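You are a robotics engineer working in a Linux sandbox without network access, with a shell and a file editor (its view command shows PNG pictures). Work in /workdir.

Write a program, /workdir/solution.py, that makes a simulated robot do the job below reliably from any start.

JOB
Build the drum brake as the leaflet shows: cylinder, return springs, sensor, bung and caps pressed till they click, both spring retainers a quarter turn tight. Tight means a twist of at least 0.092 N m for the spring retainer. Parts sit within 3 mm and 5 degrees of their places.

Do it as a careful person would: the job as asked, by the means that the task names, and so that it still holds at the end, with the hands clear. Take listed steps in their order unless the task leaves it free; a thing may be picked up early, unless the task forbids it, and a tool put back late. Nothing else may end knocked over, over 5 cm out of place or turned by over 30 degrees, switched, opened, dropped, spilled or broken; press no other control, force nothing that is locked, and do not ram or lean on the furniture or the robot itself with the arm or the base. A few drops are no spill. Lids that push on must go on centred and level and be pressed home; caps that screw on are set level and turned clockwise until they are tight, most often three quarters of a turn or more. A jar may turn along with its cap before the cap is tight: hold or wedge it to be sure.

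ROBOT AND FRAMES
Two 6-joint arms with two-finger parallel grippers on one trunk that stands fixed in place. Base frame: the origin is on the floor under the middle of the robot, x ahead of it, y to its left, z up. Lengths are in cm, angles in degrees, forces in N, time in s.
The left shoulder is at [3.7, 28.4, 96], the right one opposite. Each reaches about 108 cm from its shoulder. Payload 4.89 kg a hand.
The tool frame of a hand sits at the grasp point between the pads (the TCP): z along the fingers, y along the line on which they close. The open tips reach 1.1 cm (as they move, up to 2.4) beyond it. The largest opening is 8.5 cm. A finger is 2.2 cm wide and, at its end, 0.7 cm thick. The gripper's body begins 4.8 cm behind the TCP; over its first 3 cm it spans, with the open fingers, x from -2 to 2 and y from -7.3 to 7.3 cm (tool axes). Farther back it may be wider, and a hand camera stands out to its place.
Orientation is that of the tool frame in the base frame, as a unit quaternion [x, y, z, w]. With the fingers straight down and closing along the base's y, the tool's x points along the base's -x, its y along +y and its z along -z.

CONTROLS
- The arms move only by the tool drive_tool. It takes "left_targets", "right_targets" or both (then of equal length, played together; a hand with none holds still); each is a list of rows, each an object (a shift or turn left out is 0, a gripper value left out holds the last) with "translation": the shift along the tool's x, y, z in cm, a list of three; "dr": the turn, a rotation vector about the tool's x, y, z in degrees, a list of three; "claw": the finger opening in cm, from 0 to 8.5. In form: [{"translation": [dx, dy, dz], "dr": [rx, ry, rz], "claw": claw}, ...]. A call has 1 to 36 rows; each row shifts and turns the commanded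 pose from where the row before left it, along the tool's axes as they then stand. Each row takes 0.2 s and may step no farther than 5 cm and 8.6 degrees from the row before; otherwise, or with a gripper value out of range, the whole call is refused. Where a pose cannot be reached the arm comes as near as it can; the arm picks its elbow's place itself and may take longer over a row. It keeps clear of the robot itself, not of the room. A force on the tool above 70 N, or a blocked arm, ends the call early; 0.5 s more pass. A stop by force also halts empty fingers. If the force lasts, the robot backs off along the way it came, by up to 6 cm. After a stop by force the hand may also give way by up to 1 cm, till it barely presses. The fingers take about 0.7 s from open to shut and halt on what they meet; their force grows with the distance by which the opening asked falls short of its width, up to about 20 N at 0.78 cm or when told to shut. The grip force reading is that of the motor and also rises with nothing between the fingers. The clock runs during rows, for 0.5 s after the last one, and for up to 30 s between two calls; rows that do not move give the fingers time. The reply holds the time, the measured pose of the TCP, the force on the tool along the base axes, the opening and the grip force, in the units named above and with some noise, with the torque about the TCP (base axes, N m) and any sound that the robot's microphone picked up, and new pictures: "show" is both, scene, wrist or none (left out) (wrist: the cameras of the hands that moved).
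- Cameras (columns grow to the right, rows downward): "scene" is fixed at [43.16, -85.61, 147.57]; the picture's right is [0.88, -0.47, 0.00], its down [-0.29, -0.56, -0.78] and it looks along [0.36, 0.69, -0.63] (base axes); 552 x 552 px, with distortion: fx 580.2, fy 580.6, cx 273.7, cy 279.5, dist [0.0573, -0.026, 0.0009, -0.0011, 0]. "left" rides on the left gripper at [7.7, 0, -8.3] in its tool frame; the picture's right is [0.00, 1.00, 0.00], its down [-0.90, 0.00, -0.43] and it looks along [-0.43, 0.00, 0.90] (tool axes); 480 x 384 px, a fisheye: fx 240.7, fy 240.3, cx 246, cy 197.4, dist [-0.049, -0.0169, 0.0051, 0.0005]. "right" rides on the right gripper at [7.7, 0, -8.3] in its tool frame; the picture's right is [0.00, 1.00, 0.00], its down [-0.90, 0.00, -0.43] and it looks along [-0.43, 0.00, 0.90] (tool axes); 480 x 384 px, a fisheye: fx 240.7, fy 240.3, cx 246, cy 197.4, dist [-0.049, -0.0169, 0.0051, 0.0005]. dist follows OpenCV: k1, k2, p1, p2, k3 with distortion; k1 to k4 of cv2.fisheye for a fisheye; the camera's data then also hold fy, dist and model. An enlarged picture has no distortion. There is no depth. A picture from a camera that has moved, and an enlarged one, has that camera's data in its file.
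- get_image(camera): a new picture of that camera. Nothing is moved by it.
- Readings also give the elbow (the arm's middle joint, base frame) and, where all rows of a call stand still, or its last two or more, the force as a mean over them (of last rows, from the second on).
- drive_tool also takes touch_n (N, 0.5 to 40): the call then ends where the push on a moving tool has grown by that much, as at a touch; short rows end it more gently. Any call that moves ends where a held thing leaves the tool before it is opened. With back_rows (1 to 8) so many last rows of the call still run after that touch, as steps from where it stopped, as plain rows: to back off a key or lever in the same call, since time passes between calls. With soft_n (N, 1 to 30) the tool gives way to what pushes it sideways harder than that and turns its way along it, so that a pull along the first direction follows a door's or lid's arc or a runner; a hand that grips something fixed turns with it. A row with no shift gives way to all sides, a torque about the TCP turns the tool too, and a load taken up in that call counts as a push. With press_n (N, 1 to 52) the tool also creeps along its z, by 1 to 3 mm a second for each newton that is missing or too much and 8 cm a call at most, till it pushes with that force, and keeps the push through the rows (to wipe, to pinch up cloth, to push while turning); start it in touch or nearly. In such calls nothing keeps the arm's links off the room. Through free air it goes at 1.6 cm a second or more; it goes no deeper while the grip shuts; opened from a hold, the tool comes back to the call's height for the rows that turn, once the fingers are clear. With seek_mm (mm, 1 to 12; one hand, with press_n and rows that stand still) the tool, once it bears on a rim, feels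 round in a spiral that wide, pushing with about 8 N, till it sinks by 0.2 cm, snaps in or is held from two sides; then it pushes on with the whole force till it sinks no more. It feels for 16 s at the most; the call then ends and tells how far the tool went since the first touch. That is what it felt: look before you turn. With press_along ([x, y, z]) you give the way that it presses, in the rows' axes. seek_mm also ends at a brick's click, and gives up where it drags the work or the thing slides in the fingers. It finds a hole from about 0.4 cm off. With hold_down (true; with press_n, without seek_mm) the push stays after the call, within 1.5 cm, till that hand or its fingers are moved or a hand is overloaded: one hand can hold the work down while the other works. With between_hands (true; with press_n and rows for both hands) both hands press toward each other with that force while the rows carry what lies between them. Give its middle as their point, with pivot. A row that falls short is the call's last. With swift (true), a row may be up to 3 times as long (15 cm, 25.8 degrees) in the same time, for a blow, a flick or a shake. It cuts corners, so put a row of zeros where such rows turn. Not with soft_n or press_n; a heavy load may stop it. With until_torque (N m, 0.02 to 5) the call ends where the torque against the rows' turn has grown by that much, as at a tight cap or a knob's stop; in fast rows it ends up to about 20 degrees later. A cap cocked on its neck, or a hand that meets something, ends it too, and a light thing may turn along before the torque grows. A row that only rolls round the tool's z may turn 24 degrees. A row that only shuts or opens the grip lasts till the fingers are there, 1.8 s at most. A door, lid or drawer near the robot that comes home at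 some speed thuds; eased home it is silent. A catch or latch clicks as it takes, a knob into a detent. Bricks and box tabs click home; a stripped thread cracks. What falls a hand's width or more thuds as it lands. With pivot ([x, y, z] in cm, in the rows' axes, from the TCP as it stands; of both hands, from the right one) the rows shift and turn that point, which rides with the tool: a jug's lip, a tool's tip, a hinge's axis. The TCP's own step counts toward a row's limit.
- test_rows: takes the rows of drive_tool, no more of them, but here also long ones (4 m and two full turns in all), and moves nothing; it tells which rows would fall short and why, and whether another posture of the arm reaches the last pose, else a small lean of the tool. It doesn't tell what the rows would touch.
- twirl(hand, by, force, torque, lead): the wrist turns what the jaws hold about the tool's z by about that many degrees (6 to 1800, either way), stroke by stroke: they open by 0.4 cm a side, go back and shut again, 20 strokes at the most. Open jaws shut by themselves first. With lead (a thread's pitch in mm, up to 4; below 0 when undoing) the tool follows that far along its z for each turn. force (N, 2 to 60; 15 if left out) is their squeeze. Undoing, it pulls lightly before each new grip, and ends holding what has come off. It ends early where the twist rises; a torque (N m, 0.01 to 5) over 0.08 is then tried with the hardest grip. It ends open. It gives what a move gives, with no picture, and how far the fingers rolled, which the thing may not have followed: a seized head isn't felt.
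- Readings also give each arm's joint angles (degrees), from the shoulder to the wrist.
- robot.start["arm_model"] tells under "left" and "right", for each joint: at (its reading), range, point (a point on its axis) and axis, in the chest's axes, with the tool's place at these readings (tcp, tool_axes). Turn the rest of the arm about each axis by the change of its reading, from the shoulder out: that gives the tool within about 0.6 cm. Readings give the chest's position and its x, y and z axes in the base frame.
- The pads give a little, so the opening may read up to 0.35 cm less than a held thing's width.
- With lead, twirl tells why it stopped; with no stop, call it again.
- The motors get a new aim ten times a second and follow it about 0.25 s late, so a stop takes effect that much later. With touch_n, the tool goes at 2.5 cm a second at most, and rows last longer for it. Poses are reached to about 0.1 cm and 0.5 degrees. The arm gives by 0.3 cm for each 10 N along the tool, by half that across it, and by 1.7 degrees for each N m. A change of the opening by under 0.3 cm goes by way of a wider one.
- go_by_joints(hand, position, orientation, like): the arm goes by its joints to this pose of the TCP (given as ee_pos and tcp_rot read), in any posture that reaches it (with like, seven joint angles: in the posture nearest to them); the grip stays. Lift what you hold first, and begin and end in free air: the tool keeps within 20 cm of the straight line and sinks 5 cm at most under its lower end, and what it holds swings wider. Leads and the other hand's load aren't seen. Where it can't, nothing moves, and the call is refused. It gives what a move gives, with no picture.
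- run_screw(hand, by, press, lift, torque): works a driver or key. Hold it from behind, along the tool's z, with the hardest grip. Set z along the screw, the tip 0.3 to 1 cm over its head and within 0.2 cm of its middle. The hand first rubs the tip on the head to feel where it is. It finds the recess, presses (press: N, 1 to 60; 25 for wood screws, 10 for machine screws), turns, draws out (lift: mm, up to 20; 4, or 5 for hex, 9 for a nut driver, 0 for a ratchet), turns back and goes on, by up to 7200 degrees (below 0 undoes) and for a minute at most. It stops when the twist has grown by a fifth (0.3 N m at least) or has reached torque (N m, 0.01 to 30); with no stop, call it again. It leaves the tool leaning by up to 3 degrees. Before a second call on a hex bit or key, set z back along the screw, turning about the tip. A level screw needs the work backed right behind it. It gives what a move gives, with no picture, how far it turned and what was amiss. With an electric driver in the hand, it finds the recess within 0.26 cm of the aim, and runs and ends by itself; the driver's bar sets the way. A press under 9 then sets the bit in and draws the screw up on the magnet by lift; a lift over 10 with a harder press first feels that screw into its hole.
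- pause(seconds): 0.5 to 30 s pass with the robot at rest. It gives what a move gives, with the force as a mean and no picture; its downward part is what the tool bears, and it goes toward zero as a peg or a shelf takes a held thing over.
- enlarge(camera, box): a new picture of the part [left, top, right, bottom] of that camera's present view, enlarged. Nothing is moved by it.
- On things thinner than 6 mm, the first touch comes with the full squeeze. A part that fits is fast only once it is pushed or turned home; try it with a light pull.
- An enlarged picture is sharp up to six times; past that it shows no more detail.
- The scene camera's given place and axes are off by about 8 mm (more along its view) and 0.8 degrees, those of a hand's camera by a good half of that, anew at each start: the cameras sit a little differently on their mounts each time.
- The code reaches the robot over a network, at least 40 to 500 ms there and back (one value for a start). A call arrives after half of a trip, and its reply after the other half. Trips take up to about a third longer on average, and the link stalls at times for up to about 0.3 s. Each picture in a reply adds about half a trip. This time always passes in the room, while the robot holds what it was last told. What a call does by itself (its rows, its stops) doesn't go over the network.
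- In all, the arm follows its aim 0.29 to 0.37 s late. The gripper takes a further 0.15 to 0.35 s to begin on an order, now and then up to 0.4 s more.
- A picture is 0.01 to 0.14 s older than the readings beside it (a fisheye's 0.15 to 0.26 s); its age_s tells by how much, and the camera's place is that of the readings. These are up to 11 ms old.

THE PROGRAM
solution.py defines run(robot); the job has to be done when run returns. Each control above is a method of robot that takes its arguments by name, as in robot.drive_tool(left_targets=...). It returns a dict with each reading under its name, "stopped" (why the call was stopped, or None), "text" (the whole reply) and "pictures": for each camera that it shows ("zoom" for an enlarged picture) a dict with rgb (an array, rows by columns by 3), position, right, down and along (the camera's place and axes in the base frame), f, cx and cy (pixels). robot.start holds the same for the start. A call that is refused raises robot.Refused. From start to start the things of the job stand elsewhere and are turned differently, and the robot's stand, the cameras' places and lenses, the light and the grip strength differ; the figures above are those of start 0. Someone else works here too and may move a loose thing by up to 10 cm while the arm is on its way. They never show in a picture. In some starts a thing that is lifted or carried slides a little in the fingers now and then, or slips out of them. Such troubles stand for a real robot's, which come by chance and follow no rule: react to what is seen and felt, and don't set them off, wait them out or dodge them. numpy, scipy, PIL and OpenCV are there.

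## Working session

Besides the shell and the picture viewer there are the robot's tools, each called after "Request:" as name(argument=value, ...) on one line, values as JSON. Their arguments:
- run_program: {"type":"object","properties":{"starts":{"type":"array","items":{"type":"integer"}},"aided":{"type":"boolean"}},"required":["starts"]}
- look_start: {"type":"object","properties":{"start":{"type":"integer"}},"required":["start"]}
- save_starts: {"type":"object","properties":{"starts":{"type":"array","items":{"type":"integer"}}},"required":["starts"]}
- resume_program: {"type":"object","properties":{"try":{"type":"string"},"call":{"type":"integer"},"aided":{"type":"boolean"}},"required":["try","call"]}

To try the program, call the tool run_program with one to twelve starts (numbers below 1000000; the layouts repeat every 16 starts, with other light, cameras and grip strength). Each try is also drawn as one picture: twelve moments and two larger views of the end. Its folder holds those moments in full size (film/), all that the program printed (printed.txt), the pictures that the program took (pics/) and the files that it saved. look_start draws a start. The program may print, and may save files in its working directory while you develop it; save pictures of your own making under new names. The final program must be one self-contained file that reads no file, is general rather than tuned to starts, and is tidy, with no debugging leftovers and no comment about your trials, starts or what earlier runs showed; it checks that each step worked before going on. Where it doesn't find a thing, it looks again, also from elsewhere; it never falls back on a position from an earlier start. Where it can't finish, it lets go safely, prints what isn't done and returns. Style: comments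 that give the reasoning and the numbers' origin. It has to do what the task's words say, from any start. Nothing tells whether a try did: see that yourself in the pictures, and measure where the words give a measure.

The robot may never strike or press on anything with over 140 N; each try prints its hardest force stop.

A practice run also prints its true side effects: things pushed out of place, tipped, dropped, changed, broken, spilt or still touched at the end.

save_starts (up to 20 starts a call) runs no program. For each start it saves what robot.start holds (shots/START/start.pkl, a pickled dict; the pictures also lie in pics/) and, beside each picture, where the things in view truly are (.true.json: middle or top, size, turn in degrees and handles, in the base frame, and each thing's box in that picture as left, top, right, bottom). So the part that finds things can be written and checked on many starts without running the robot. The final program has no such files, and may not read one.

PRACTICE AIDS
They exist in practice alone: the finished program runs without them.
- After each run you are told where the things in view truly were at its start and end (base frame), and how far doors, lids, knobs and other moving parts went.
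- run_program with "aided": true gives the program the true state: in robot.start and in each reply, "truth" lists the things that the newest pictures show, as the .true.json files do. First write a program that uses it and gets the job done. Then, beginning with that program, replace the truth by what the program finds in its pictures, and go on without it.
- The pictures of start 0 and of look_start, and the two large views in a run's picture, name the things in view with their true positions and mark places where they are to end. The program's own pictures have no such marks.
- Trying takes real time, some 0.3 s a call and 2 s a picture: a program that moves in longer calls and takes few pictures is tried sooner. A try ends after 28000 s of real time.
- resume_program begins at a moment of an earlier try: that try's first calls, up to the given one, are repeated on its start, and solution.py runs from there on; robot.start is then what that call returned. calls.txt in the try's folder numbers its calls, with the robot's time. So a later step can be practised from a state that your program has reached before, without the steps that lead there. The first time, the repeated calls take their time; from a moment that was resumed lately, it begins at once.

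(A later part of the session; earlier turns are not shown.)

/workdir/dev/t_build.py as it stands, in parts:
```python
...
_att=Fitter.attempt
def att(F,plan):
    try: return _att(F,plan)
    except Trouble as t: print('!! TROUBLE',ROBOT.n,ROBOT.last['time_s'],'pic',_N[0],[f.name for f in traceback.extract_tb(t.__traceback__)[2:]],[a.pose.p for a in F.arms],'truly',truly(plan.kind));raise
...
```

Request:
run_program(starts=[55,57,58,59,60,61,62,63], aided=true)

```text
start 55: the program ran to its end; ended at 411 s after 156 calls; force stops 0; side effects: none; picture: runs/037_start55/film.png
truly, at the start (base frame, cm): brake piston middle [68.8, 24.8, 75.2], turned 167.0 degrees; brake piston middle [64.1, 17.6, 75.2], turned 49.0 degrees; silver brake shoe middle [82.4, 13.4, 75.9], turned -104.0 degrees; blue brake shoe middle [72.5, -11.8, 75.9], turned -107.0 degrees; adjuster strut middle [81.8, 38.9, 75.8], turned -99.0 degrees; yellow hold-down spring middle [85.7, -30.5, 76.1], turned 143.0 degrees; yellow hold-down spring middle [90.8, -14.4, 75.1], turned 98.0 degrees; handbrake lever middle [111.5, -35.8, 74.6], turned -57.0 degrees; adjuster pawl middle [61.4, -30.8, 74.3], turned 88.0 degrees; wheel cylinder middle [92.7, 49.4, 75.2], turned -11.0 degrees; red return spring middle [71.2, 40.6, 75.5], turned 74.0 degrees; green return spring middle [87.4, 35.8, 75.9], turned 95.0 degrees; spring retainer middle [78.0, -30.1, 75.4], turned -74.0 degrees; spring retainer middle [65.0, -48.6, 74.4], turned -106.0 degrees; white pivot cap middle [94.1, -21.2, 74.5], turned 50.0 degrees; white pivot cap middle [80.5, -24.4, 74.5], turned -33.0 degrees
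truly, at the end (base frame, cm): brake piston middle [68.8, 24.8, 75.2], turned 167.0 degrees; brake piston middle [64.1, 17.6, 75.2], turned 49.0 degrees; silver brake shoe middle [82.4, 13.4, 75.9], turned -104.0 degrees; blue brake shoe middle [72.5, -11.8, 75.9], turned -107.0 degrees; adjuster strut middle [81.8, 38.9, 75.8], turned -99.0 degrees; yellow hold-down spring middle [85.7, -30.5, 76.1], turned 143.0 degrees; yellow hold-down spring middle [90.8, -14.4, 75.1], turned 98.0 degrees; handbrake lever middle [111.5, -35.8, 74.6], turned -57.0 degrees; adjuster pawl middle [61.4, -30.8, 74.3], turned 88.0 degrees; wheel cylinder middle [92.7, 49.4, 75.2], turned -11.0 degrees; red return spring middle [71.2, 40.6, 75.5], turned 74.0 degrees; green return spring middle [87.4, 35.8, 75.9], turned 95.0 degrees; spring retainer middle [78.0, -30.1, 75.4], turned -74.0 degrees; spring retainer middle [65.0, -48.6, 74.4], turned -106.0 degrees; white pivot cap middle [94.1, -21.2, 74.5], turned 50.0 degrees; white pivot cap middle [80.5, -24.4, 74.5], turned -33.0 degrees

start 57: the program ran to its end; ended at 428 s after 149 calls; force stops 0; side effects: none; picture: runs/037_start57/film.png
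truly, at the start (base frame, cm): brake piston middle [87.5, 42.3, 75.2], turned 138.0 degrees; brake piston middle [100.1, 38.9, 75.3], turned 88.0 degrees; silver brake shoe middle [79.7, 14.3, 75.9], turned -84.0 degrees; blue brake shoe middle [86.8, -28.9, 75.9], turned -92.0 degrees; adjuster strut middle [82.9, 27.8, 75.8], turned 136.0 degrees; yellow hold-down spring middle [76.8, -46.8, 76.1], turned -138.0 degrees; yellow hold-down spring middle [72.4, -44.2, 76.1], turned -111.0 degrees; handbrake lever middle [86.9, -56.4, 74.6], turned 123.0 degrees; adjuster pawl middle [86.8, -42.9, 75.3], turned 170.0 degrees; wheel cylinder middle [62.2, 28.2, 76.1], turned -104.0 degrees; red return spring middle [66.4, 6.8, 74.9], turned 92.0 degrees; green return spring middle [100.2, 31.4, 74.9], turned 91.0 degrees; spring retainer middle [76.4, -56.0, 74.4], turned 41.0 degrees; spring retainer middle [63.4, -34.5, 75.0], turned -128.0 degrees; white pivot cap middle [93.4, -38.2, 75.5], turned 76.0 degrees; white pivot cap middle [62.3, -5.9, 74.5], turned -175.0 degrees
truly, at the end (base frame, cm): brake piston middle [100.1, 38.9, 75.3], turned 88.0 degrees; silver brake shoe middle [79.7, 14.3, 75.9], turned -84.0 degrees; blue brake shoe middle [86.8, -28.9, 75.9], turned -92.0 degrees; adjuster strut middle [82.9, 27.8, 75.8], turned 136.0 degrees; yellow hold-down spring middle [76.8, -46.8, 76.1], turned -138.0 degrees; yellow hold-down spring middle [72.4, -44.2, 76.1], turned -111.0 degrees; handbrake lever middle [86.9, -56.4, 74.6], turned 123.0 degrees; adjuster pawl middle [86.8, -42.9, 75.3], turned 170.0 degrees; wheel cylinder middle [62.2, 28.2, 76.1], turned -104.0 degrees; red return spring middle [66.4, 6.8, 74.9], turned 92.0 degrees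; green return spring middle [100.2, 31.4, 74.9], turned 91.0 degrees; spring retainer middle [76.4, -56.0, 74.4], turned 41.0 degrees; spring retainer middle [63.4, -34.5, 75.0], turned -128.0 degrees; white pivot cap middle [93.4, -38.2, 75.5], turned 76.0 degrees; white pivot cap middle [62.3, -5.9, 74.5], turned -175.0 degrees; orange speed sensor middle [94.5, 10.3, 76.0], turned 36.0 degrees

start 58: the program ran to its end; ended at 363 s after 136 calls; force stops 0; side effects: none; picture: runs/037_start58/film.png
truly, at the start (base frame, cm): brake piston middle [66.1, 14.0, 75.2], turned 144.0 degrees; brake piston middle [75.7, 52.0, 75.2], turned -177.0 degrees; silver brake shoe middle [80.4, 23.7, 75.9], turned 96.0 degrees; blue brake shoe middle [74.1, -13.0, 75.9], turned -97.0 degrees; adjuster strut middle [95.1, 46.0, 75.5], turned 65.0 degrees; yellow hold-down spring middle [97.6, -3.7, 75.1], turned -150.0 degrees; yellow hold-down spring middle [59.4, -15.2, 75.1], turned -23.0 degrees; handbrake lever middle [87.4, -32.1, 75.6], turned 24.0 degrees; adjuster pawl middle [95.2, -19.2, 74.3], turned 9.0 degrees; wheel cylinder middle [85.5, 40.5, 77.1], turned -84.0 degrees; red return spring middle [102.5, 27.5, 74.5], turned 23.0 degrees; green return spring middle [64.8, 47.5, 75.1], turned -146.0 degrees; spring retainer middle [71.9, -44.1, 74.4], turned -27.0 degrees; spring retainer middle [75.5, -34.6, 75.4], turned -172.0 degrees; white pivot cap middle [97.0, -44.0, 74.5], turned 45.0 degrees; white pivot cap middle [69.1, -22.3, 74.5], turned -162.0 degrees
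truly, at the end (base frame, cm): brake piston middle [66.1, 14.0, 75.2], turned 144.0 degrees; brake piston middle [75.7, 52.0, 75.2], turned -177.0 degrees; silver brake shoe middle [80.4, 23.7, 75.9], turned 96.0 degrees; blue brake shoe middle [74.1, -13.0, 75.9], turned -97.0 degrees; adjuster strut middle [95.1, 46.0, 75.5], turned 65.0 degrees; yellow hold-down spring middle [97.6, -3.7, 75.1], turned -150.0 degrees; yellow hold-down spring middle [59.4, -15.2, 75.1], turned -23.0 degrees; handbrake lever middle [87.4, -32.1, 75.6], turned 24.0 degrees; adjuster pawl middle [95.2, -19.2, 74.3], turned 9.0 degrees; wheel cylinder middle [85.5, 40.5, 77.1], turned -84.0 degrees; red return spring middle [102.5, 27.5, 74.5], turned 23.0 degrees; green return spring middle [64.8, 47.5, 75.1], turned -146.0 degrees; spring retainer middle [71.9, -44.1, 74.4], turned -27.0 degrees; spring retainer middle [75.5, -34.6, 75.4], turned -172.0 degrees; white pivot cap middle [97.0, -44.0, 74.5], turned 45.0 degrees; white pivot cap middle [69.1, -22.3, 74.5], turned -162.0 degrees

start 59: the program ran to its end; ended at 365 s after 139 calls; force stops 0; side effects: none; picture: runs/037_start59/film.png
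truly, at the start (base frame, cm): brake piston middle [65.9, 5.5, 75.2], turned -33.0 degrees; brake piston middle [59.4, 21.1, 75.2], turned 74.0 degrees; silver brake shoe middle [81.5, 6.4, 75.9], turned -109.0 degrees; blue brake shoe middle [70.0, -25.7, 75.9], turned -88.0 degrees; adjuster strut middle [74.1, 29.1, 76.5], turned 88.0 degrees; yellow hold-down spring middle [73.8, -34.9, 75.1], turned -72.0 degrees; yellow hold-down spring middle [87.8, -45.8, 76.1], turned 4.0 degrees; handbrake lever middle [76.6, -63.3, 74.6], turned -56.0 degrees; adjuster pawl middle [91.0, -23.3, 74.3], turned 61.0 degrees; wheel cylinder middle [61.2, 31.6, 76.1], turned -103.0 degrees; red return spring middle [95.9, 32.5, 75.8], turned 12.0 degrees; green return spring middle [98.0, 20.5, 74.9], turned 77.0 degrees; spring retainer middle [90.4, -33.2, 74.4], turned -108.0 degrees; spring retainer middle [61.6, -49.4, 74.4], turned 68.0 degrees; white pivot cap middle [64.3, -44.4, 75.5], turned -4.0 degrees; white pivot cap middle [73.4, -43.9, 75.5], turned -89.0 degrees
truly, at the end (base frame, cm): brake piston middle [65.9, 5.5, 75.2], turned -33.0 degrees; brake piston middle [59.4, 21.1, 75.2], turned 74.0 degrees; silver brake shoe middle [81.5, 6.4, 75.9], turned -109.0 degrees; blue brake shoe middle [70.0, -25.7, 75.9], turned -88.0 degrees; adjuster strut middle [74.1, 29.1, 76.5], turned 88.0 degrees; yellow hold-down spring middle [73.8, -34.9, 75.1], turned -72.0 degrees; yellow hold-down spring middle [87.8, -45.8, 76.1], turned 4.0 degrees; handbrake lever middle [76.6, -63.3, 74.6], turned -56.0 degrees; adjuster pawl middle [91.0, -23.3, 74.3], turned 61.0 degrees; wheel cylinder middle [61.2, 31.6, 76.1], turned -103.0 degrees; red return spring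 middle [95.9, 32.5, 75.8], turned 12.0 degrees; green return spring middle [98.0, 20.5, 74.9], turned 77.0 degrees; spring retainer middle [90.4, -33.2, 74.4], turned -108.0 degrees; spring retainer middle [61.6, -49.4, 74.4], turned 68.0 degrees; white pivot cap middle [64.3, -44.4, 75.5], turned -4.0 degrees; white pivot cap middle [73.4, -43.9, 75.5], turned -89.0 degrees

start 60: the program ran to its end; ended at 358 s after 136 calls; force stops 0; side effects: none; picture: runs/037_start60/film.png
truly, at the start (base frame, cm): brake piston middle [67.1, 21.6, 75.2], turned 89.0 degrees; brake piston middle [77.8, 38.8, 76.2], turned -146.0 degrees; silver brake shoe middle [90.6, 12.8, 75.9], turned -104.0 degrees; blue brake shoe middle [71.8, -19.4, 75.9], turned 48.0 degrees; adjuster strut middle [83.1, 31.0, 76.1], turned 96.0 degrees; yellow hold-down spring middle [97.1, -22.2, 75.1], turned 101.0 degrees; yellow hold-down spring middle [66.2, -40.5, 75.1], turned 72.0 degrees; handbrake lever middle [77.8, -38.9, 75.6], turned -67.0 degrees; adjuster pawl middle [95.7, -46.4, 75.5], turned -154.0 degrees; wheel cylinder middle [66.2, 35.9, 76.1], turned -129.0 degrees; red return spring middle [105.8, 30.6, 74.9], turned 93.0 degrees; green return spring middle [94.5, 29.2, 75.9], turned -80.0 degrees; spring retainer middle [87.2, -42.9, 75.4], turned 19.0 degrees; spring retainer middle [100.5, -31.2, 74.4], turned 83.0 degrees; white pivot cap middle [68.4, -53.0, 74.5], turned -76.0 degrees; white pivot cap middle [87.1, -56.8, 74.5], turned -149.0 degrees
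truly, at the end (base frame, cm): brake piston middle [67.1, 21.6, 75.2], turned 89.0 degrees; brake piston middle [77.8, 38.8, 76.2], turned -146.0 degrees; silver brake shoe middle [90.6, 12.8, 75.9], turned -104.0 degrees; blue brake shoe middle [76.6, -23.6, 75.9], turned 48.0 degrees; adjuster strut middle [83.1, 31.0, 76.1], turned 96.0 degrees; yellow hold-down spring middle [97.1, -22.2, 75.1], turned 101.0 degrees; yellow hold-down spring middle [66.2, -40.5, 75.1], turned 72.0 degrees; handbrake lever middle [77.8, -38.9, 75.6], turned -67.0 degrees; adjuster pawl middle [95.7, -46.4, 75.5], turned -154.0 degrees; wheel cylinder middle [66.2, 35.9, 76.1], turned -129.0 degrees; red return spring middle [105.8, 30.6, 74.9], turned 93.0 degrees; green return spring middle [94.5, 29.2, 75.9], turned -80.0 degrees; spring retainer middle [87.2, -42.9, 75.4], turned 19.0 degrees; spring retainer middle [100.5, -31.2, 74.4], turned 83.0 degrees; white pivot cap middle [68.4, -53.0, 74.5], turned -76.0 degrees; white pivot cap middle [87.1, -56.8, 74.5], turned -149.0 degrees

start 61: the program ran to its end; ended at 347 s after 136 calls; force stops 0; side effects: none; picture: runs/037_start61/film.png
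truly, at the start (base frame, cm): brake piston middle [61.7, 25.1, 75.2], turned -82.0 degrees; brake piston middle [70.1, 39.8, 76.2], turned -82.0 degrees; silver brake shoe middle [84.5, 17.5, 75.9], turned -85.0 degrees; blue brake shoe middle [80.9, -23.0, 75.9], turned 76.0 degrees; adjuster strut middle [64.4, 44.8, 75.5], turned -90.0 degrees; yellow hold-down spring middle [71.3, -47.4, 74.7], turned -13.0 degrees; yellow hold-down spring middle [70.3, -38.0, 76.1], turned 33.0 degrees; handbrake lever middle [73.2, -53.3, 74.6], turned 64.0 degrees; adjuster pawl middle [62.3, -48.1, 74.3], turned -103.0 degrees; wheel cylinder middle [99.2, 41.9, 76.1], turned 130.0 degrees; red return spring middle [76.8, 43.0, 75.8], turned 96.0 degrees; green return spring middle [82.0, 33.1, 76.2], turned 166.0 degrees; spring retainer middle [87.7, -54.8, 74.4], turned -135.0 degrees; spring retainer middle [71.0, -10.8, 74.4], turned 89.0 degrees; white pivot cap middle [98.0, -47.8, 74.5], turned -55.0 degrees; white pivot cap middle [62.7, -23.5, 74.5], turned 78.0 degrees
truly, at the end (base frame, cm): brake piston middle [61.7, 25.1, 75.2], turned -82.0 degrees; brake piston middle [70.1, 39.8, 76.2], turned -82.0 degrees; silver brake shoe middle [84.5, 17.5, 75.9], turned -85.0 degrees; blue brake shoe middle [80.9, -23.0, 75.9], turned 76.0 degrees; adjuster strut middle [64.4, 44.8, 75.5], turned -90.0 degrees; yellow hold-down spring middle [71.3, -47.4, 74.7], turned -13.0 degrees; yellow hold-down spring middle [70.3, -38.0, 76.1], turned 33.0 degrees; handbrake lever middle [73.2, -53.3, 74.6], turned 64.0 degrees; adjuster pawl middle [62.3, -48.1, 74.3], turned -103.0 degrees; wheel cylinder middle [99.2, 41.9, 76.1], turned 130.0 degrees; red return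 spring middle [76.8, 43.0, 75.8], turned 96.0 degrees; green return spring middle [82.0, 33.1, 76.2], turned 166.0 degrees; spring retainer middle [87.7, -54.8, 74.4], turned -135.0 degrees; spring retainer middle [71.0, -10.8, 74.4], turned 89.0 degrees; white pivot cap middle [98.0, -47.8, 74.5], turned -55.0 degrees; white pivot cap middle [62.7, -23.5, 74.5], turned 78.0 degrees

start 62: the program ran to its end; ended at 376 s after 135 calls; force stops 0; side effects: none; picture: runs/037_start62/film.png
truly, at the start (base frame, cm): brake piston middle [88.7, 42.7, 75.2], turned -116.0 degrees; brake piston middle [71.5, 37.5, 76.2], turned 76.0 degrees; silver brake shoe middle [72.6, 6.9, 75.9], turned -83.0 degrees; blue brake shoe middle [88.8, -23.6, 75.9], turned -87.0 degrees; adjuster strut middle [80.4, 26.8, 76.7], turned 5.0 degrees; yellow hold-down spring middle [66.8, -6.8, 75.1], turned 159.0 degrees; yellow hold-down spring middle [62.7, -29.0, 75.1], turned -87.0 degrees; handbrake lever middle [108.0, -34.0, 74.6], turned 22.0 degrees; adjuster pawl middle [90.4, -40.8, 75.3], turned -112.0 degrees; wheel cylinder middle [70.1, 18.3, 76.1], turned 60.0 degrees; red return spring middle [64.4, 39.3, 75.1], turned -107.0 degrees; green return spring middle [78.5, 35.7, 75.5], turned 111.0 degrees; spring retainer middle [73.7, -19.5, 74.4], turned 155.0 degrees; spring retainer middle [66.3, -34.4, 75.0], turned -6.0 degrees; white pivot cap middle [100.8, -52.4, 74.5], turned 5.0 degrees; white pivot cap middle [78.8, -46.0, 75.5], turned 97.0 degrees
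truly, at the end (base frame, cm): brake piston middle [88.7, 42.7, 75.2], turned -116.0 degrees; brake piston middle [71.5, 37.5, 76.2], turned 76.0 degrees; silver brake shoe middle [72.6, 6.9, 75.9], turned -83.0 degrees; blue brake shoe middle [88.8, -23.6, 75.9], turned -87.0 degrees; adjuster strut middle [80.4, 26.8, 76.7], turned 5.0 degrees; yellow hold-down spring middle [66.8, -6.8, 75.1], turned 159.0 degrees; yellow hold-down spring middle [62.7, -29.0, 75.1], turned -87.0 degrees; handbrake lever middle [108.0, -34.0, 74.6], turned 22.0 degrees; adjuster pawl middle [90.4, -40.8, 75.3], turned -112.0 degrees; wheel cylinder middle [70.1, 18.3, 76.1], turned 60.0 degrees; red return spring middle [64.4, 39.3, 75.1], turned -107.0 degrees; green return spring middle [78.5, 35.7, 75.5], turned 111.0 degrees; spring retainer middle [73.7, -19.5, 74.4], turned 155.0 degrees; spring retainer middle [66.3, -34.4, 75.0], turned -6.0 degrees; white pivot cap middle [100.8, -52.4, 74.5], turned 5.0 degrees; white pivot cap middle [78.8, -46.0, 75.5], turned 97.0 degrees

start 63: the program ran to its end; ended at 345 s after 136 calls; force stops 0; side effects: none; picture: runs/037_start63/film.png
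truly, at the start (base frame, cm): brake piston middle [70.4, 33.8, 76.2], turned 175.0 degrees; brake piston middle [90.1, 42.6, 75.2], turned -139.0 degrees; silver brake shoe middle [80.5, 13.7, 75.9], turned -82.0 degrees; blue brake shoe middle [76.9, -24.0, 75.9], turned 93.0 degrees; adjuster strut middle [98.8, 26.6, 74.8], turned 101.0 degrees; yellow hold-down spring middle [81.5, -39.1, 76.1], turned 24.0 degrees; handbrake lever middle [96.7, -37.8, 74.6], turned 18.0 degrees; adjuster pawl middle [75.4, -57.9, 74.3], turned 6.0 degrees; wheel cylinder middle [61.8, 31.6, 76.1], turned 117.0 degrees; red return spring middle [79.6, 35.1, 75.9], turned -40.0 degrees; green return spring middle [96.1, 7.7, 74.9], turned -107.0 degrees; spring retainer middle [90.5, -49.1, 75.4], turned -149.0 degrees; spring retainer middle [67.0, -15.3, 74.4], turned 73.0 degrees; white pivot cap middle [71.0, -44.9, 75.5], turned -154.0 degrees; white pivot cap middle [78.6, -52.2, 74.5], turned -69.0 degrees; orange speed sensor middle [62.7, 16.4, 76.0], turned 53.0 degrees
truly, at the end (base frame, cm): brake piston middle [70.4, 33.8, 76.2], turned 175.0 degrees; brake piston middle [90.1, 42.6, 75.2], turned -139.0 degrees; silver brake shoe middle [80.5, 13.7, 75.9], turned -82.0 degrees; blue brake shoe middle [76.9, -24.0, 75.9], turned 93.0 degrees; adjuster strut middle [98.8, 26.6, 74.8], turned 101.0 degrees; yellow hold-down spring middle [98.0, -11.8, 75.1], turned -54.0 degrees; yellow hold-down spring middle [81.5, -39.1, 76.1], turned 24.0 degrees; handbrake lever middle [96.7, -37.8, 74.6], turned 18.0 degrees; adjuster pawl middle [75.4, -57.9, 74.3], turned 6.0 degrees; wheel cylinder middle [61.8, 31.6, 76.1], turned 117.0 degrees; red return spring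 middle [79.6, 35.1, 75.9], turned -40.0 degrees; green return spring middle [96.1, 7.7, 74.9], turned -107.0 degrees; spring retainer middle [90.5, -49.1, 75.4], turned -149.0 degrees; spring retainer middle [67.0, -15.3, 74.4], turned 73.0 degrees; white pivot cap middle [71.0, -44.9, 75.5], turned -154.0 degrees; white pivot cap middle [78.6, -52.2, 74.5], turned -69.0 degrees
```

```bash
cd /workdir; tail -30 runs/037_start55/log.txt
```

```text
  follow 41 wheel cy 0.49 -> wheel cy 0.62 [92.69 49.4  75.21] 0.15
  follow 43 sensor 0.64 -> sensor 0.87 [62.89 34.28 76.01] 1.0
  follow 45 piston 0.65 -> piston 0.79 [64.14 17.56 75.23] 0.17
  follow 47 piston 0.65 -> piston 0.9 [68.8  24.76 75.24] 0.18
  follow 49 hold-dow 0.68 -> hold-dow 0.85 [ 85.69 -30.43  76.07] -1.0
  follow 51 hold-dow 0.57 -> hold-dow 0.85 [ 90.81 -14.39  75.11] -1.0
  follow 53 bung 0.58 -> bung 0.75 [ 87.92 -49.09  75.19] 1.0
  follow 55 spring r 0.59 -> spring r 0.15 [ 95.47 -34.58  74.89] -0.23
  follow 57 spring r 0.59 -> spring r 0.68 [ 65.01 -48.55  74.47] 1.0
  follow 59 spring r 0.59 -> spring r 0.13 [ 95.49 -35.28  74.64] -0.19
  follow 61 spring r 0.57 -> pivot ca 0.11 [ 95.53 -36.03  74.68] 0.23
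  follow 63 spring r 0.51 -> spring r 0.05 [95.48 31.24 74.23] -0.06
  follow 65 spring r 0.51 -> pivot ca 0.13 [ 95.64 -33.42  74.89] 0.41
  follow 67 spring r 0.48 -> spring r 0.74 [ 77.97 -30.13  75.46] 1.0
  follow 69 pivot ca 0.77 -> pivot ca 0.81 [ 94.13 -21.19  74.54] 1.0
  follow 71 pivot ca 0.62 -> pivot ca 0.88 [ 80.47 -24.36  74.53] 1.0
== wheel cylinder 156 410.7 pic 73
Traceback (most recent call last):
  File "<string>", line 9, in run
  File "<string>", line 56, in _run
  File "/workdir/src/k_work.py", line 416, in run
    fitter.fit(kind, fitter.bench.brake @ seat)
    ~~~~~~~~~~^^^^^^^^^^^^^^^^^^^^^^^^^^^^^^^^^
  File "<string>", line 26, in fit
  File "/workdir/src/k_work.py", line 390, in fit
    return self.attempt(plan, fussy=attempt < ATTEMPTS // 2)
           ~~~~~~~~~~~~^^^^^^^^^^^^^^^^^^^^^^^^^^^^^^^^^^^^^
TypeError: att() got an unexpected keyword argument 'fussy'

== END 156 410.7 cpu 101.98 MB 268
```

```bash
cd /workdir; sed -i 's/^def att(F,plan):/def att(F,plan,**k):/; s/try: return _att(F,plan)/try: return _att(F,plan,**k)/' dev/t_build.py; grep -n "_att" dev/t_build.py; cat dev/hook.py; cat src/h_bench.py src/c_toparts.py
```

```text
28:_att=Fitter.attempt
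30:    try: return _att(F,plan,**k)
import glob,os,pickle,time,builtins,sys,traceback,json
for _f in sorted(glob.glob('/workdir/src/*.py')): exec(compile(open(_f).read(),_f,'exec'))
cv2.setNumThreads(1)
np.set_printoptions(precision=2,suppress=True,linewidth=190,legacy='1.25')
def print(*a):
    with open('log.txt','a') as f: builtins.print(*[round(float(x),2) if isinstance(x,(float,np.floating)) else x for x in a],file=f)
import re as _re
START=int(_re.search(r'start(\d+)',os.getcwd())[1])
LIMIT=globals().get('LIMIT',5000);TAG=['v'];_N=[0];_look=Arm.look
def _l(self,points):
    v=_look(self,points);v.name=f'{_N[0]:03d}_{TAG[0]}_{sys._getframe(1).f_code.co_name}_{self.name}';_N[0]+=1
    pickle.dump(dict(rgb=v.rgb,f=v.f[0],cx=v.c[0],cy=v.c[1],cast=v.cast,eye=(v.eye.p,v.eye.R),tool=(self.pose.p,self.pose.R),hands=[(float(a.opening),a.pose.p,a.pose.R) for a in (self,self.other)]),open(v.name+'.pkl','wb'))
    return v
Arm.look=_l
class Counted:
    def __init__(s,r): s.r=r;s.n=0;s.start=r.start;s.Refused=r.Refused;s.last=r.start
    def __getattr__(s,k):
        def f(**a):
            out=getattr(s.r,k)(**a);s.n+=1
            if 'time_s' in out: s.last=out
            if out.get('truth'): s.truth=out['truth']
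            h=out.get('heard','');st=out.get('stopped')
            if h or st and 'as was asked' not in st: print('  ##',s.n,out.get('time_s'),h,str(st)[:110],out.get('left_gripper_width'),out.get('right_gripper_width'))
            if out.get('time_s',0)>LIMIT: raise Stop
            return out
        return f
def P2(p): return (p.p,p.R)
def plain(p): return (KINDS.index(p.kind),p.pose.p,p.pose.R,p.score,p.seated)
def unplain(t):
    p=Part(KINDS[t[0]],Pose(t[1],t[2]),t[3]);p.seated=t[4];return p
def state(eyes): return dict(mounts=[P2(a.mount) for a in eyes.arms],casts=[a.cast for a in eyes.arms],brake=P2(eyes.bench.brake),leaflet=P2(eyes.bench.leaflet),parts=[plain(p) for p in eyes.bench.parts])
TN={'brake piston':'piston','silver brake shoe':'silver shoe','blue brake shoe':'blue shoe','adjuster strut':'strut','yellow hold-down spring':'hold-down spring','handbrake lever':'lever','adjuster pawl':'pawl','white pivot cap':'pivot cap'}
def truth(s): return json.load(open(glob.glob(f'/workdir/shots/{s%16}/pics/*scene*.true.json')[0]))['things']


# ---------------------------------------------------------------------------- what lies where

SURE = 0.52  # true parts score 0.55 to 0.9
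LOOSE, RESTING = (1, 1, 0.5, 12, 12, 30), (1, 1, 0.005, 0.05, 0.05, 30)  # how far a fit may move a part
SCORE = operator.attrgetter('score')


class Part:
    def __init__(self, kind, pose, score):
        self.kind, self.body, self.pose, self.score = kind, kind.body, pose, score
        self.seated = False

    @property
    def middle(self):
        return self.pose(self.body.centre)

    def covers(self, body, pose, eye):
        """Whether, seen from the eye, most of that body lies within this loose part's outline."""
        if self.seated or norm(pose(body.centre) - self.middle) > self.body.radius + 3:
            return False
        points, eye = (self.pose.inv @ pose)(body.core[:40]), self.pose.inv(eye)
        rays = points[:, None] + np.arange(-3, 3, 0.2)[:, None] * unit(eye - points)[:, None]
        return (self.body.distance(rays, 0.2).min(1) < 0.1).mean() > 0.5


class Bench:
    """All that is known about the things on the bench."""

    def __init__(self, brake, leaflet):
        self.brake, self.leaflet, self.parts = brake, leaflet, []
        self.missed = []  # where the part in work seemed to be, but could not be taken up
        self.level = brake.p[2] + BENCH
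        self.fixed = [(PLATE, brake), (TRAYS, brake)]
        self.floor = Relief.level(self.level).plus([(TRAYS, brake), (LEAFLET, leaflet)])
        self.ground = self.floor.plus([(PLATE, brake)])
        # for travelling: a loose part that has not been found yet may lie anywhere
        self.skyline = Relief.level(self.level + 5).plus([(LEAFLET, leaflet), (BRAKE_TOP, brake)])
        self.relief = self.ground

    def update(self, add=None, remove=None):
        self.parts = [part for part in [*self.parts, add] if part not in (None, remove)]
        self.relief = self.ground.plus(self.things())
        if add and (add.pose(add.body.skin)[:, 2] > self.skyline.height(add.pose(add.body.skin), 0) + 0.5).any():
            self.skyline = self.skyline.plus([(add.body, add.pose)])

    def things(self):
        return [(part.body, part.pose) for part in self.parts]

    def hollows(self):
        return Hollows(self.floor, [(PLATE, self.brake)] + self.things())

    def loose(self, kind):
        return [part for part in self.parts if part.kind is kind and not part.seated]

    def off_limits(self, points, eye):
        """Which points are beyond the bench's edges, or behind the leaflet as seen from the eye."""
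        x, y, _ = np.moveaxis(self.brake.inv(points), -1, 0)
        out = (y < BENCH_FRONT - 5) | (abs(x) > BENCH_HALF + 3)
        local, eye = self.leaflet.inv(points), self.leaflet.inv(eye)
        normal = LEAFLET_SLOPE @ Z
        on_face = eye + (local - eye) * (eye @ normal / ((eye - local) @ normal))[..., None]
        for spot in (local, on_face):
            out |= (abs(spot[..., 0]) < LEAFLET_HALF + 1) & (spot[..., 1] > -0.8)
        return out

    def lowered(self, kind, pose, eye, relief):
        """The pose moved along the line of sight until the part lies level on what is under it; and leaning, if it may."""
        body = kind.body
        sight = pose(body.centre) - eye
        if (norm((pose(body.core[:100]) - self.brake.p)[:, :2]) < PLATE_RADIUS).mean() < 0.85:
            relief = self.floor  # it may reach in under the plate
        for _ in range(2):
            support = np.median(relief.height(pose(body.core[:200]), 0))
            pose = pose.shifted(sight * (support - pose(body.skin)[:, 2].min()) / sight[2])
        points, balance = pose(body.core[:400]), pose(kind.balance)
        if body.radius < 3 or np.ptp(relief.height(points, 0)) < 0.3:
            return [pose]
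        # the lowest that its weight can get, by a lift and two small tilts, with no point under the ground
        lift, *slope = linprog(X, -np.c_[np.ones(len(points)), (points - balance)[:, :2]], points[:, 2] - relief.height(points, 0),
                               bounds=[(None, None), (-0.4, 0.4), (-0.4, 0.4)]).x
        if kind.bar:
            slope = pose.R[:2, 0] * (pose.R[:2, 0] @ slope)
        return [pose, pose.turned(swing(Z, Z - np.r_[slope, 0]), balance).shifted(sight * lift / sight[2])]

    def judged(self, kind, pose, views, cap=1.0, give=LOOSE, reaches=(0.6, 0.3, 0.15)):
        """The part fitted to the views, scored by its edges, its colour, and by whether it neither floats nor sinks in."""
        body = kind.body
        things = self.fixed + [(part.body, part.pose) for part in self.parts
                               if norm(part.middle - pose(body.centre)) < part.body.radius + body.radius + 5]
        fit = Fit(body, pose, views, reaches, things, (pose, np.eye(3), give), most=int(90 + 20 * body.radius))
        points = fit.pose(thinned(body.skin, 500))
        gap = min(points[:, 2].min() - self.level, *(other.distance(at.inv(points)).min() for other, at in things))
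        overlap = sum((other.distance(at.inv(fit.pose(body.core[:200])), 0.0) < -0.05).mean() for other, at in things)
        overlap += any(norm(fit.pose(body.centre) - self.brake((*at, TRAY + 0.3))) < 0.6 for at in SOCKETS)  # they look like caps
        tint = max(view.tint_match(kind, fit.pose) for view in views)
        score = ((0.7 * fit.score + 0.3 * fit.weakest) * (0.6 + 0.4 * tint) * min(1, 0.5 + fit.seen)
                 - 0.3 * max(abs(gap) - 0.15, 0) - overlap)
        return Part(kind, fit.pose, min(score - kind.oddness(fit.pose), cap))

    def polished(self, part, views):
        """The best fit that can be got to from this one."""
        for _ in range(3):
            part, *rivals = (self.judged(part.kind, pose, views, reaches=(0.5, 0.25, 0.12))
                             for pose in variants(part.kind, part.pose))
            best = max(rivals, key=SCORE)
            if best.score < part.score + 0.02:
                break
            part = best
        part = self.judged(part.kind, right_way_round(part.kind, part.pose, views), views, reaches=(0.15, 0.08))
        if part.kind.round:  # so simple a shape may fit by chance, but then it leaves other edges unexplained
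            part.score += 0.3 * (np.mean([view.explained(part.kind, part.pose) for view in views]) - 0.8)
        else:
            part.score += part.kind.oddness(part.pose)
        return part

    def identify(self, kinds, views, middles, span, tries=20):
        """What may be parts of these kinds, besides the known ones, within the span of the views' middles."""
        guesses = {kind: [] for kind in kinds}
        half = max(span) + 1.3 * max(kind.body.radius for kind in kinds) + 1
        for view, middle in zip(views, middles):
            chart = Chart(view, middle, half, self.fixed + self.things(), self.off_limits)
            for kind in kinds:
                matches = list(chart.guesses(kind, span))
                if matches:
                    tint = view.tint_match(kind, stacked([pose for _, pose in matches]))
                    guesses[kind] += [(score * (0.6 + 0.4 * t), pose, view) for (score, pose), t in zip(matches, tint)]
        relief, found = self.ground.plus([(part.body, part.pose) for part in self.parts if part.seated]), []
        for kind in kinds:
            tried = []
            for likeness, pose, view in sorted(guesses[kind], key=lambda guess: -guess[0]):
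                if len(tried) < tries and not any(part.covers(kind.body, pose, view.eye.p) for part in self.parts):
                    poses = self.lowered(kind, pose, view.eye.p, relief)
                    if not any(kind.alike(poses[0], other, 0.7, 25) for other in tried):
                        tried.append(poses[0])
                        middle = poses[0](kind.body.centre)
                        near = sorted((v for v in set(views) if v is view or v.shows(middle, 15)), key=lambda v: norm(v.eye.p - middle))
                        found += [self.judged(kind, pose, near[:3], likeness + 0.05, give) for pose in poses for give in (LOOSE, RESTING)]
        return found


# ---------------------------------------------------------------------------- the parts

class Grip:
    """Two opposite faces of a part, width apart across the closing way, that the pads meet along the line from a to b."""

    def __init__(self, a, b, closing, width, cost=0.0):
        self.a, self.b, self.closing = np.array(a, float), np.array(b, float), unit(closing)
        self.width, self.cost = width, cost


class Kind:
    """A kind of part. It goes into a seat against its own z, and is guided over the last depth cm.

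    ups are the directions, in its own frame, that can point up when it lies on a level.
    """

    def __init__(self, name, body, seats, depth, grips, ups, flip=None, tint=None, clicks=False):
        self.name, self.body, self.seats, self.depth, self.grips = name, body, seats, depth, grips
        self.rests, self.tint, self.clicks = [swing(up, Z) for up in ups], tint, clicks
        self.round = len(body.solids) == 1
        self.bar = body.high[0] > 5 * body.high[1]
        # the turns that leave the part looking the same
        spins = [Pose(R=turn(Z, a)) for a in range(0, 360, 15 if self.round else 360)]
        self.turns = spins + ([] if flip is None else [s @ Pose().turned(turn(flip, 180), body.centre) for s in spins])

    def balance(self):
        middle = self.body.core.mean(0)
        return middle * Z if self.round else middle

    def lying(self, rest):
        """The pose of the part on the level z = 0, with its middle over the origin."""
        return Pose(-np.r_[(rest @ self.body.centre)[:2], (self.body.skin @ rest[2]).min()], rest)

    def oddness(self, pose):
        """What is taken off a score where the part would not lie the usual way up. Round bars lie anyhow."""
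        tilt = angle(np.array([same.R for same in self.turns]) @ self.rests[0][2], pose.R[2]).min()
        return 0.0 if self.bar else np.interp(tilt, (8, 25), (0, 0.1))

    def like(self, pose, other):
        """Of the poses that look like this one, the nearest to the other."""
        best = min((pose @ t for t in self.turns), key=lambda same: same.gap(other)[1])
        return Pose(best.p, swing(other.z, best.z) @ other.R) if self.round else best

    def offset(self, pose, other):
        """How far a part's middle is from where the other pose has it, and by how much it is turned."""
        return norm(pose(self.body.centre) - other(self.body.centre)), self.like(pose, other).gap(other)[1]

    def alike(self, pose, other, length, degrees):
        return norm(pose(self.body.centre) - other(self.body.centre)) < length and self.offset(pose, other)[1] < degrees


def turned_kind(name, profile, seats, depth, bands, ups, **more):
    """A round part. It is gripped across one of its bands or, where there is no room for that, from end to end."""
    body = Body([Turned(profile)])
    grips = [Grip((0, 0, low), (0, 0, high), Y, 2 * radius, *cost) for low, high, radius, *cost in bands]
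    grips.append(Grip(body.centre - 0.2 * X, body.centre + 0.2 * X, Z, body.high[2] - body.low[2], cost=4))
    return Kind(name, body, seats, depth, grips, ups, **more)


def round_grips(first, last, radius, height=0.0):
    """Grips from all sides of a round bar along x."""
    return [Grip((first, 0, height), (last, 0, height), turn(X, roll) @ Y, 2 * radius) for roll in range(0, 180, 15)]


def flat_grips(a, b, width):
    """Grips on a strip of the pawl or the lever: by its edges, the same for one that lies on its back, by its faces."""
    a, b = np.array([(*a, 1.03), (*b, 1.03)])
    across = np.cross(Z, b - a)
    return [Grip(a, b, across, width), Grip(a - 0.24 * Z, b - 0.24 * Z, across, width, cost=4), Grip(a, b, Z, 0.32)]


def boss_grips(*places):
    """Grips from all sides of the bosses of a pawl or a lever that lies on its back."""
    return [Grip((*at, 0.05), (*at, 0.85), way, 1.6, cost=1) for at in places for way in bearing(np.arange(0, 180, 45))]


def shoe_grips(side):
    """From the web's inner edge across to the lining; or, where that edge is covered, on the rim alone."""
    grips = []
    for degrees in range(-58, 47, 4):
        out = bearing(degrees) * (side, 1, 1)
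        grips += [Grip(9.05 * out + 1.2 * Z, 9.05 * out + 2.4 * Z, out, 4.7),
                  Grip(11.05 * out + 2.3 * Z, 11.05 * out + 3.5 * Z, out, 0.7, cost=3)]
    return grips


def both_sides(place, height):
    return [Pose((*mirrored(place, side), height)) for side in (-1, 1)]


def rolls(*degrees):
    return [turn(X, roll) @ Z for roll in degrees]


def shoe_kind(name, side, tint):
    return Kind(name, shoe_body(side), [Pose(PADS * Z)], 3.3, shoe_grips(side), [Z, -Z], tint=tint)


def spring_kind(tint, coil, hole):
    return Kind(f'{tint} return spring', spring_body(coil, hole[0]), [Pose((0, hole[1], WEB + 0.55))], 0.82,
                round_grips(-coil, coil, 0.52), rolls(80, 40, 130, 180), flip=Z, tint=tint, clicks=True)


CYLINDER = Kind('wheel cylinder', cylinder_body(), [Pose((*SLOT, -0.7))], 0.7,
                round_grips(-2.6, 2.6, 1.35, 2.9) + [Grip((0, -1.2, 2.9), (0, 1.2, 2.9), X, 5.2, cost=1)],
                [Z, (0, 0.99, 0.16), X], flip=Z, clicks=True)
PISTON = turned_kind('piston', PISTON_PROFILE, [Pose((2.5 * s, SLOT[1], 2.18), turn(Y, 90 * s)) for s in (-1, 1)], 2.0,
                     [(0.11, 1.15, 1.3)], [(0.98, 0, 0.18), Z, -Z], tint='black')
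BUNG = turned_kind('bung', BUNG_PROFILE, [Pose((*BUNG_HOLE, -0.69))], 0.69, [(1.1, 2.2, 0.65), (0.1, 0.69, 0.65, 2)],
                   [Z, (0.96, 0, -0.27), (0.85, 0, 0.52), -Z], clicks=True)
SENSOR = turned_kind('sensor', SENSOR_PROFILE, [Pose((*BOSS, 1.15 - 1.42))], 1.42, [(1.45, 3.05, 0.79)],
                     [Z, X, -Z], tint='orange', clicks=True)
SHOES = shoe_kind('blue shoe', 1, 'blue'), shoe_kind('silver shoe', -1, None)
STRUT = Kind('strut', strut_body(), [Pose((0, STRUT_PIN[1], WEB + 0.15))], 1.58, round_grips(-3.3, 5.4, 0.49),
             [up - 0.05 * X for up in rolls(0, 45, -45, 90)], flip=X, tint='yellow')
RED_SPRING, GREEN_SPRING = spring_kind('red', 4.8, RED_HOLE), spring_kind('green', 3.47, GREEN_HOLE)
HOLD_DOWN = turned_kind('hold-down spring', HOLD_DOWN_PROFILE, both_sides(HOLD_PIN, WEB), 2.93, [(0, 2.2, 0.72)],
                        [Z, X], flip=X, tint='yellow')
RETAINER = turned_kind('spring retainer', RETAINER_PROFILE, both_sides(HOLD_PIN, WEB + 2.25), 0.68, [(0, 0.9, 0.97)],
                       [Z, X, -Z])
PAWL = Kind('pawl', pawl_body(), [Pose(WEB * Z)], 1.91,
            flat_grips((-7.2, 3.0), (-8.4, 4.8), 1.55) + flat_grips((-5.32, 1.46), (-3.55, 1.5), 0.83) + boss_grips((-8.4, 4.8)),
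            [(-0.09, 0.16, 0.98), (-0.62, -0.79, 0), (0.82, 0.57, 0), -Z], tint='yellow')
LEVER = Kind('lever', lever_body(), [Pose(WEB * Z)], 1.91,
             flat_grips(CABLE_POST, (6.83, 1.1), 1.42) + flat_grips((6.83, 1.1), PIVOT_PIN, 1.42) + boss_grips(CABLE_POST, PIVOT_PIN),
             [Z, (0.86, -0.44, -0.26), (-0.87, 0.44, 0.22), -Z])
CAP = turned_kind('pivot cap', CAP_PROFILE, both_sides(PIVOT_PIN, WEB + 1.28)[::-1], 0.64, [(0, 0.91, 0.745)],
                  [Z, X, -Z], clicks=True)

# In the leaflet's order.
KINDS = [CYLINDER, PISTON, BUNG, SENSOR, *SHOES, STRUT, RED_SPRING, GREEN_SPRING, HOLD_DOWN, RETAINER, PAWL, LEVER, CAP]
```

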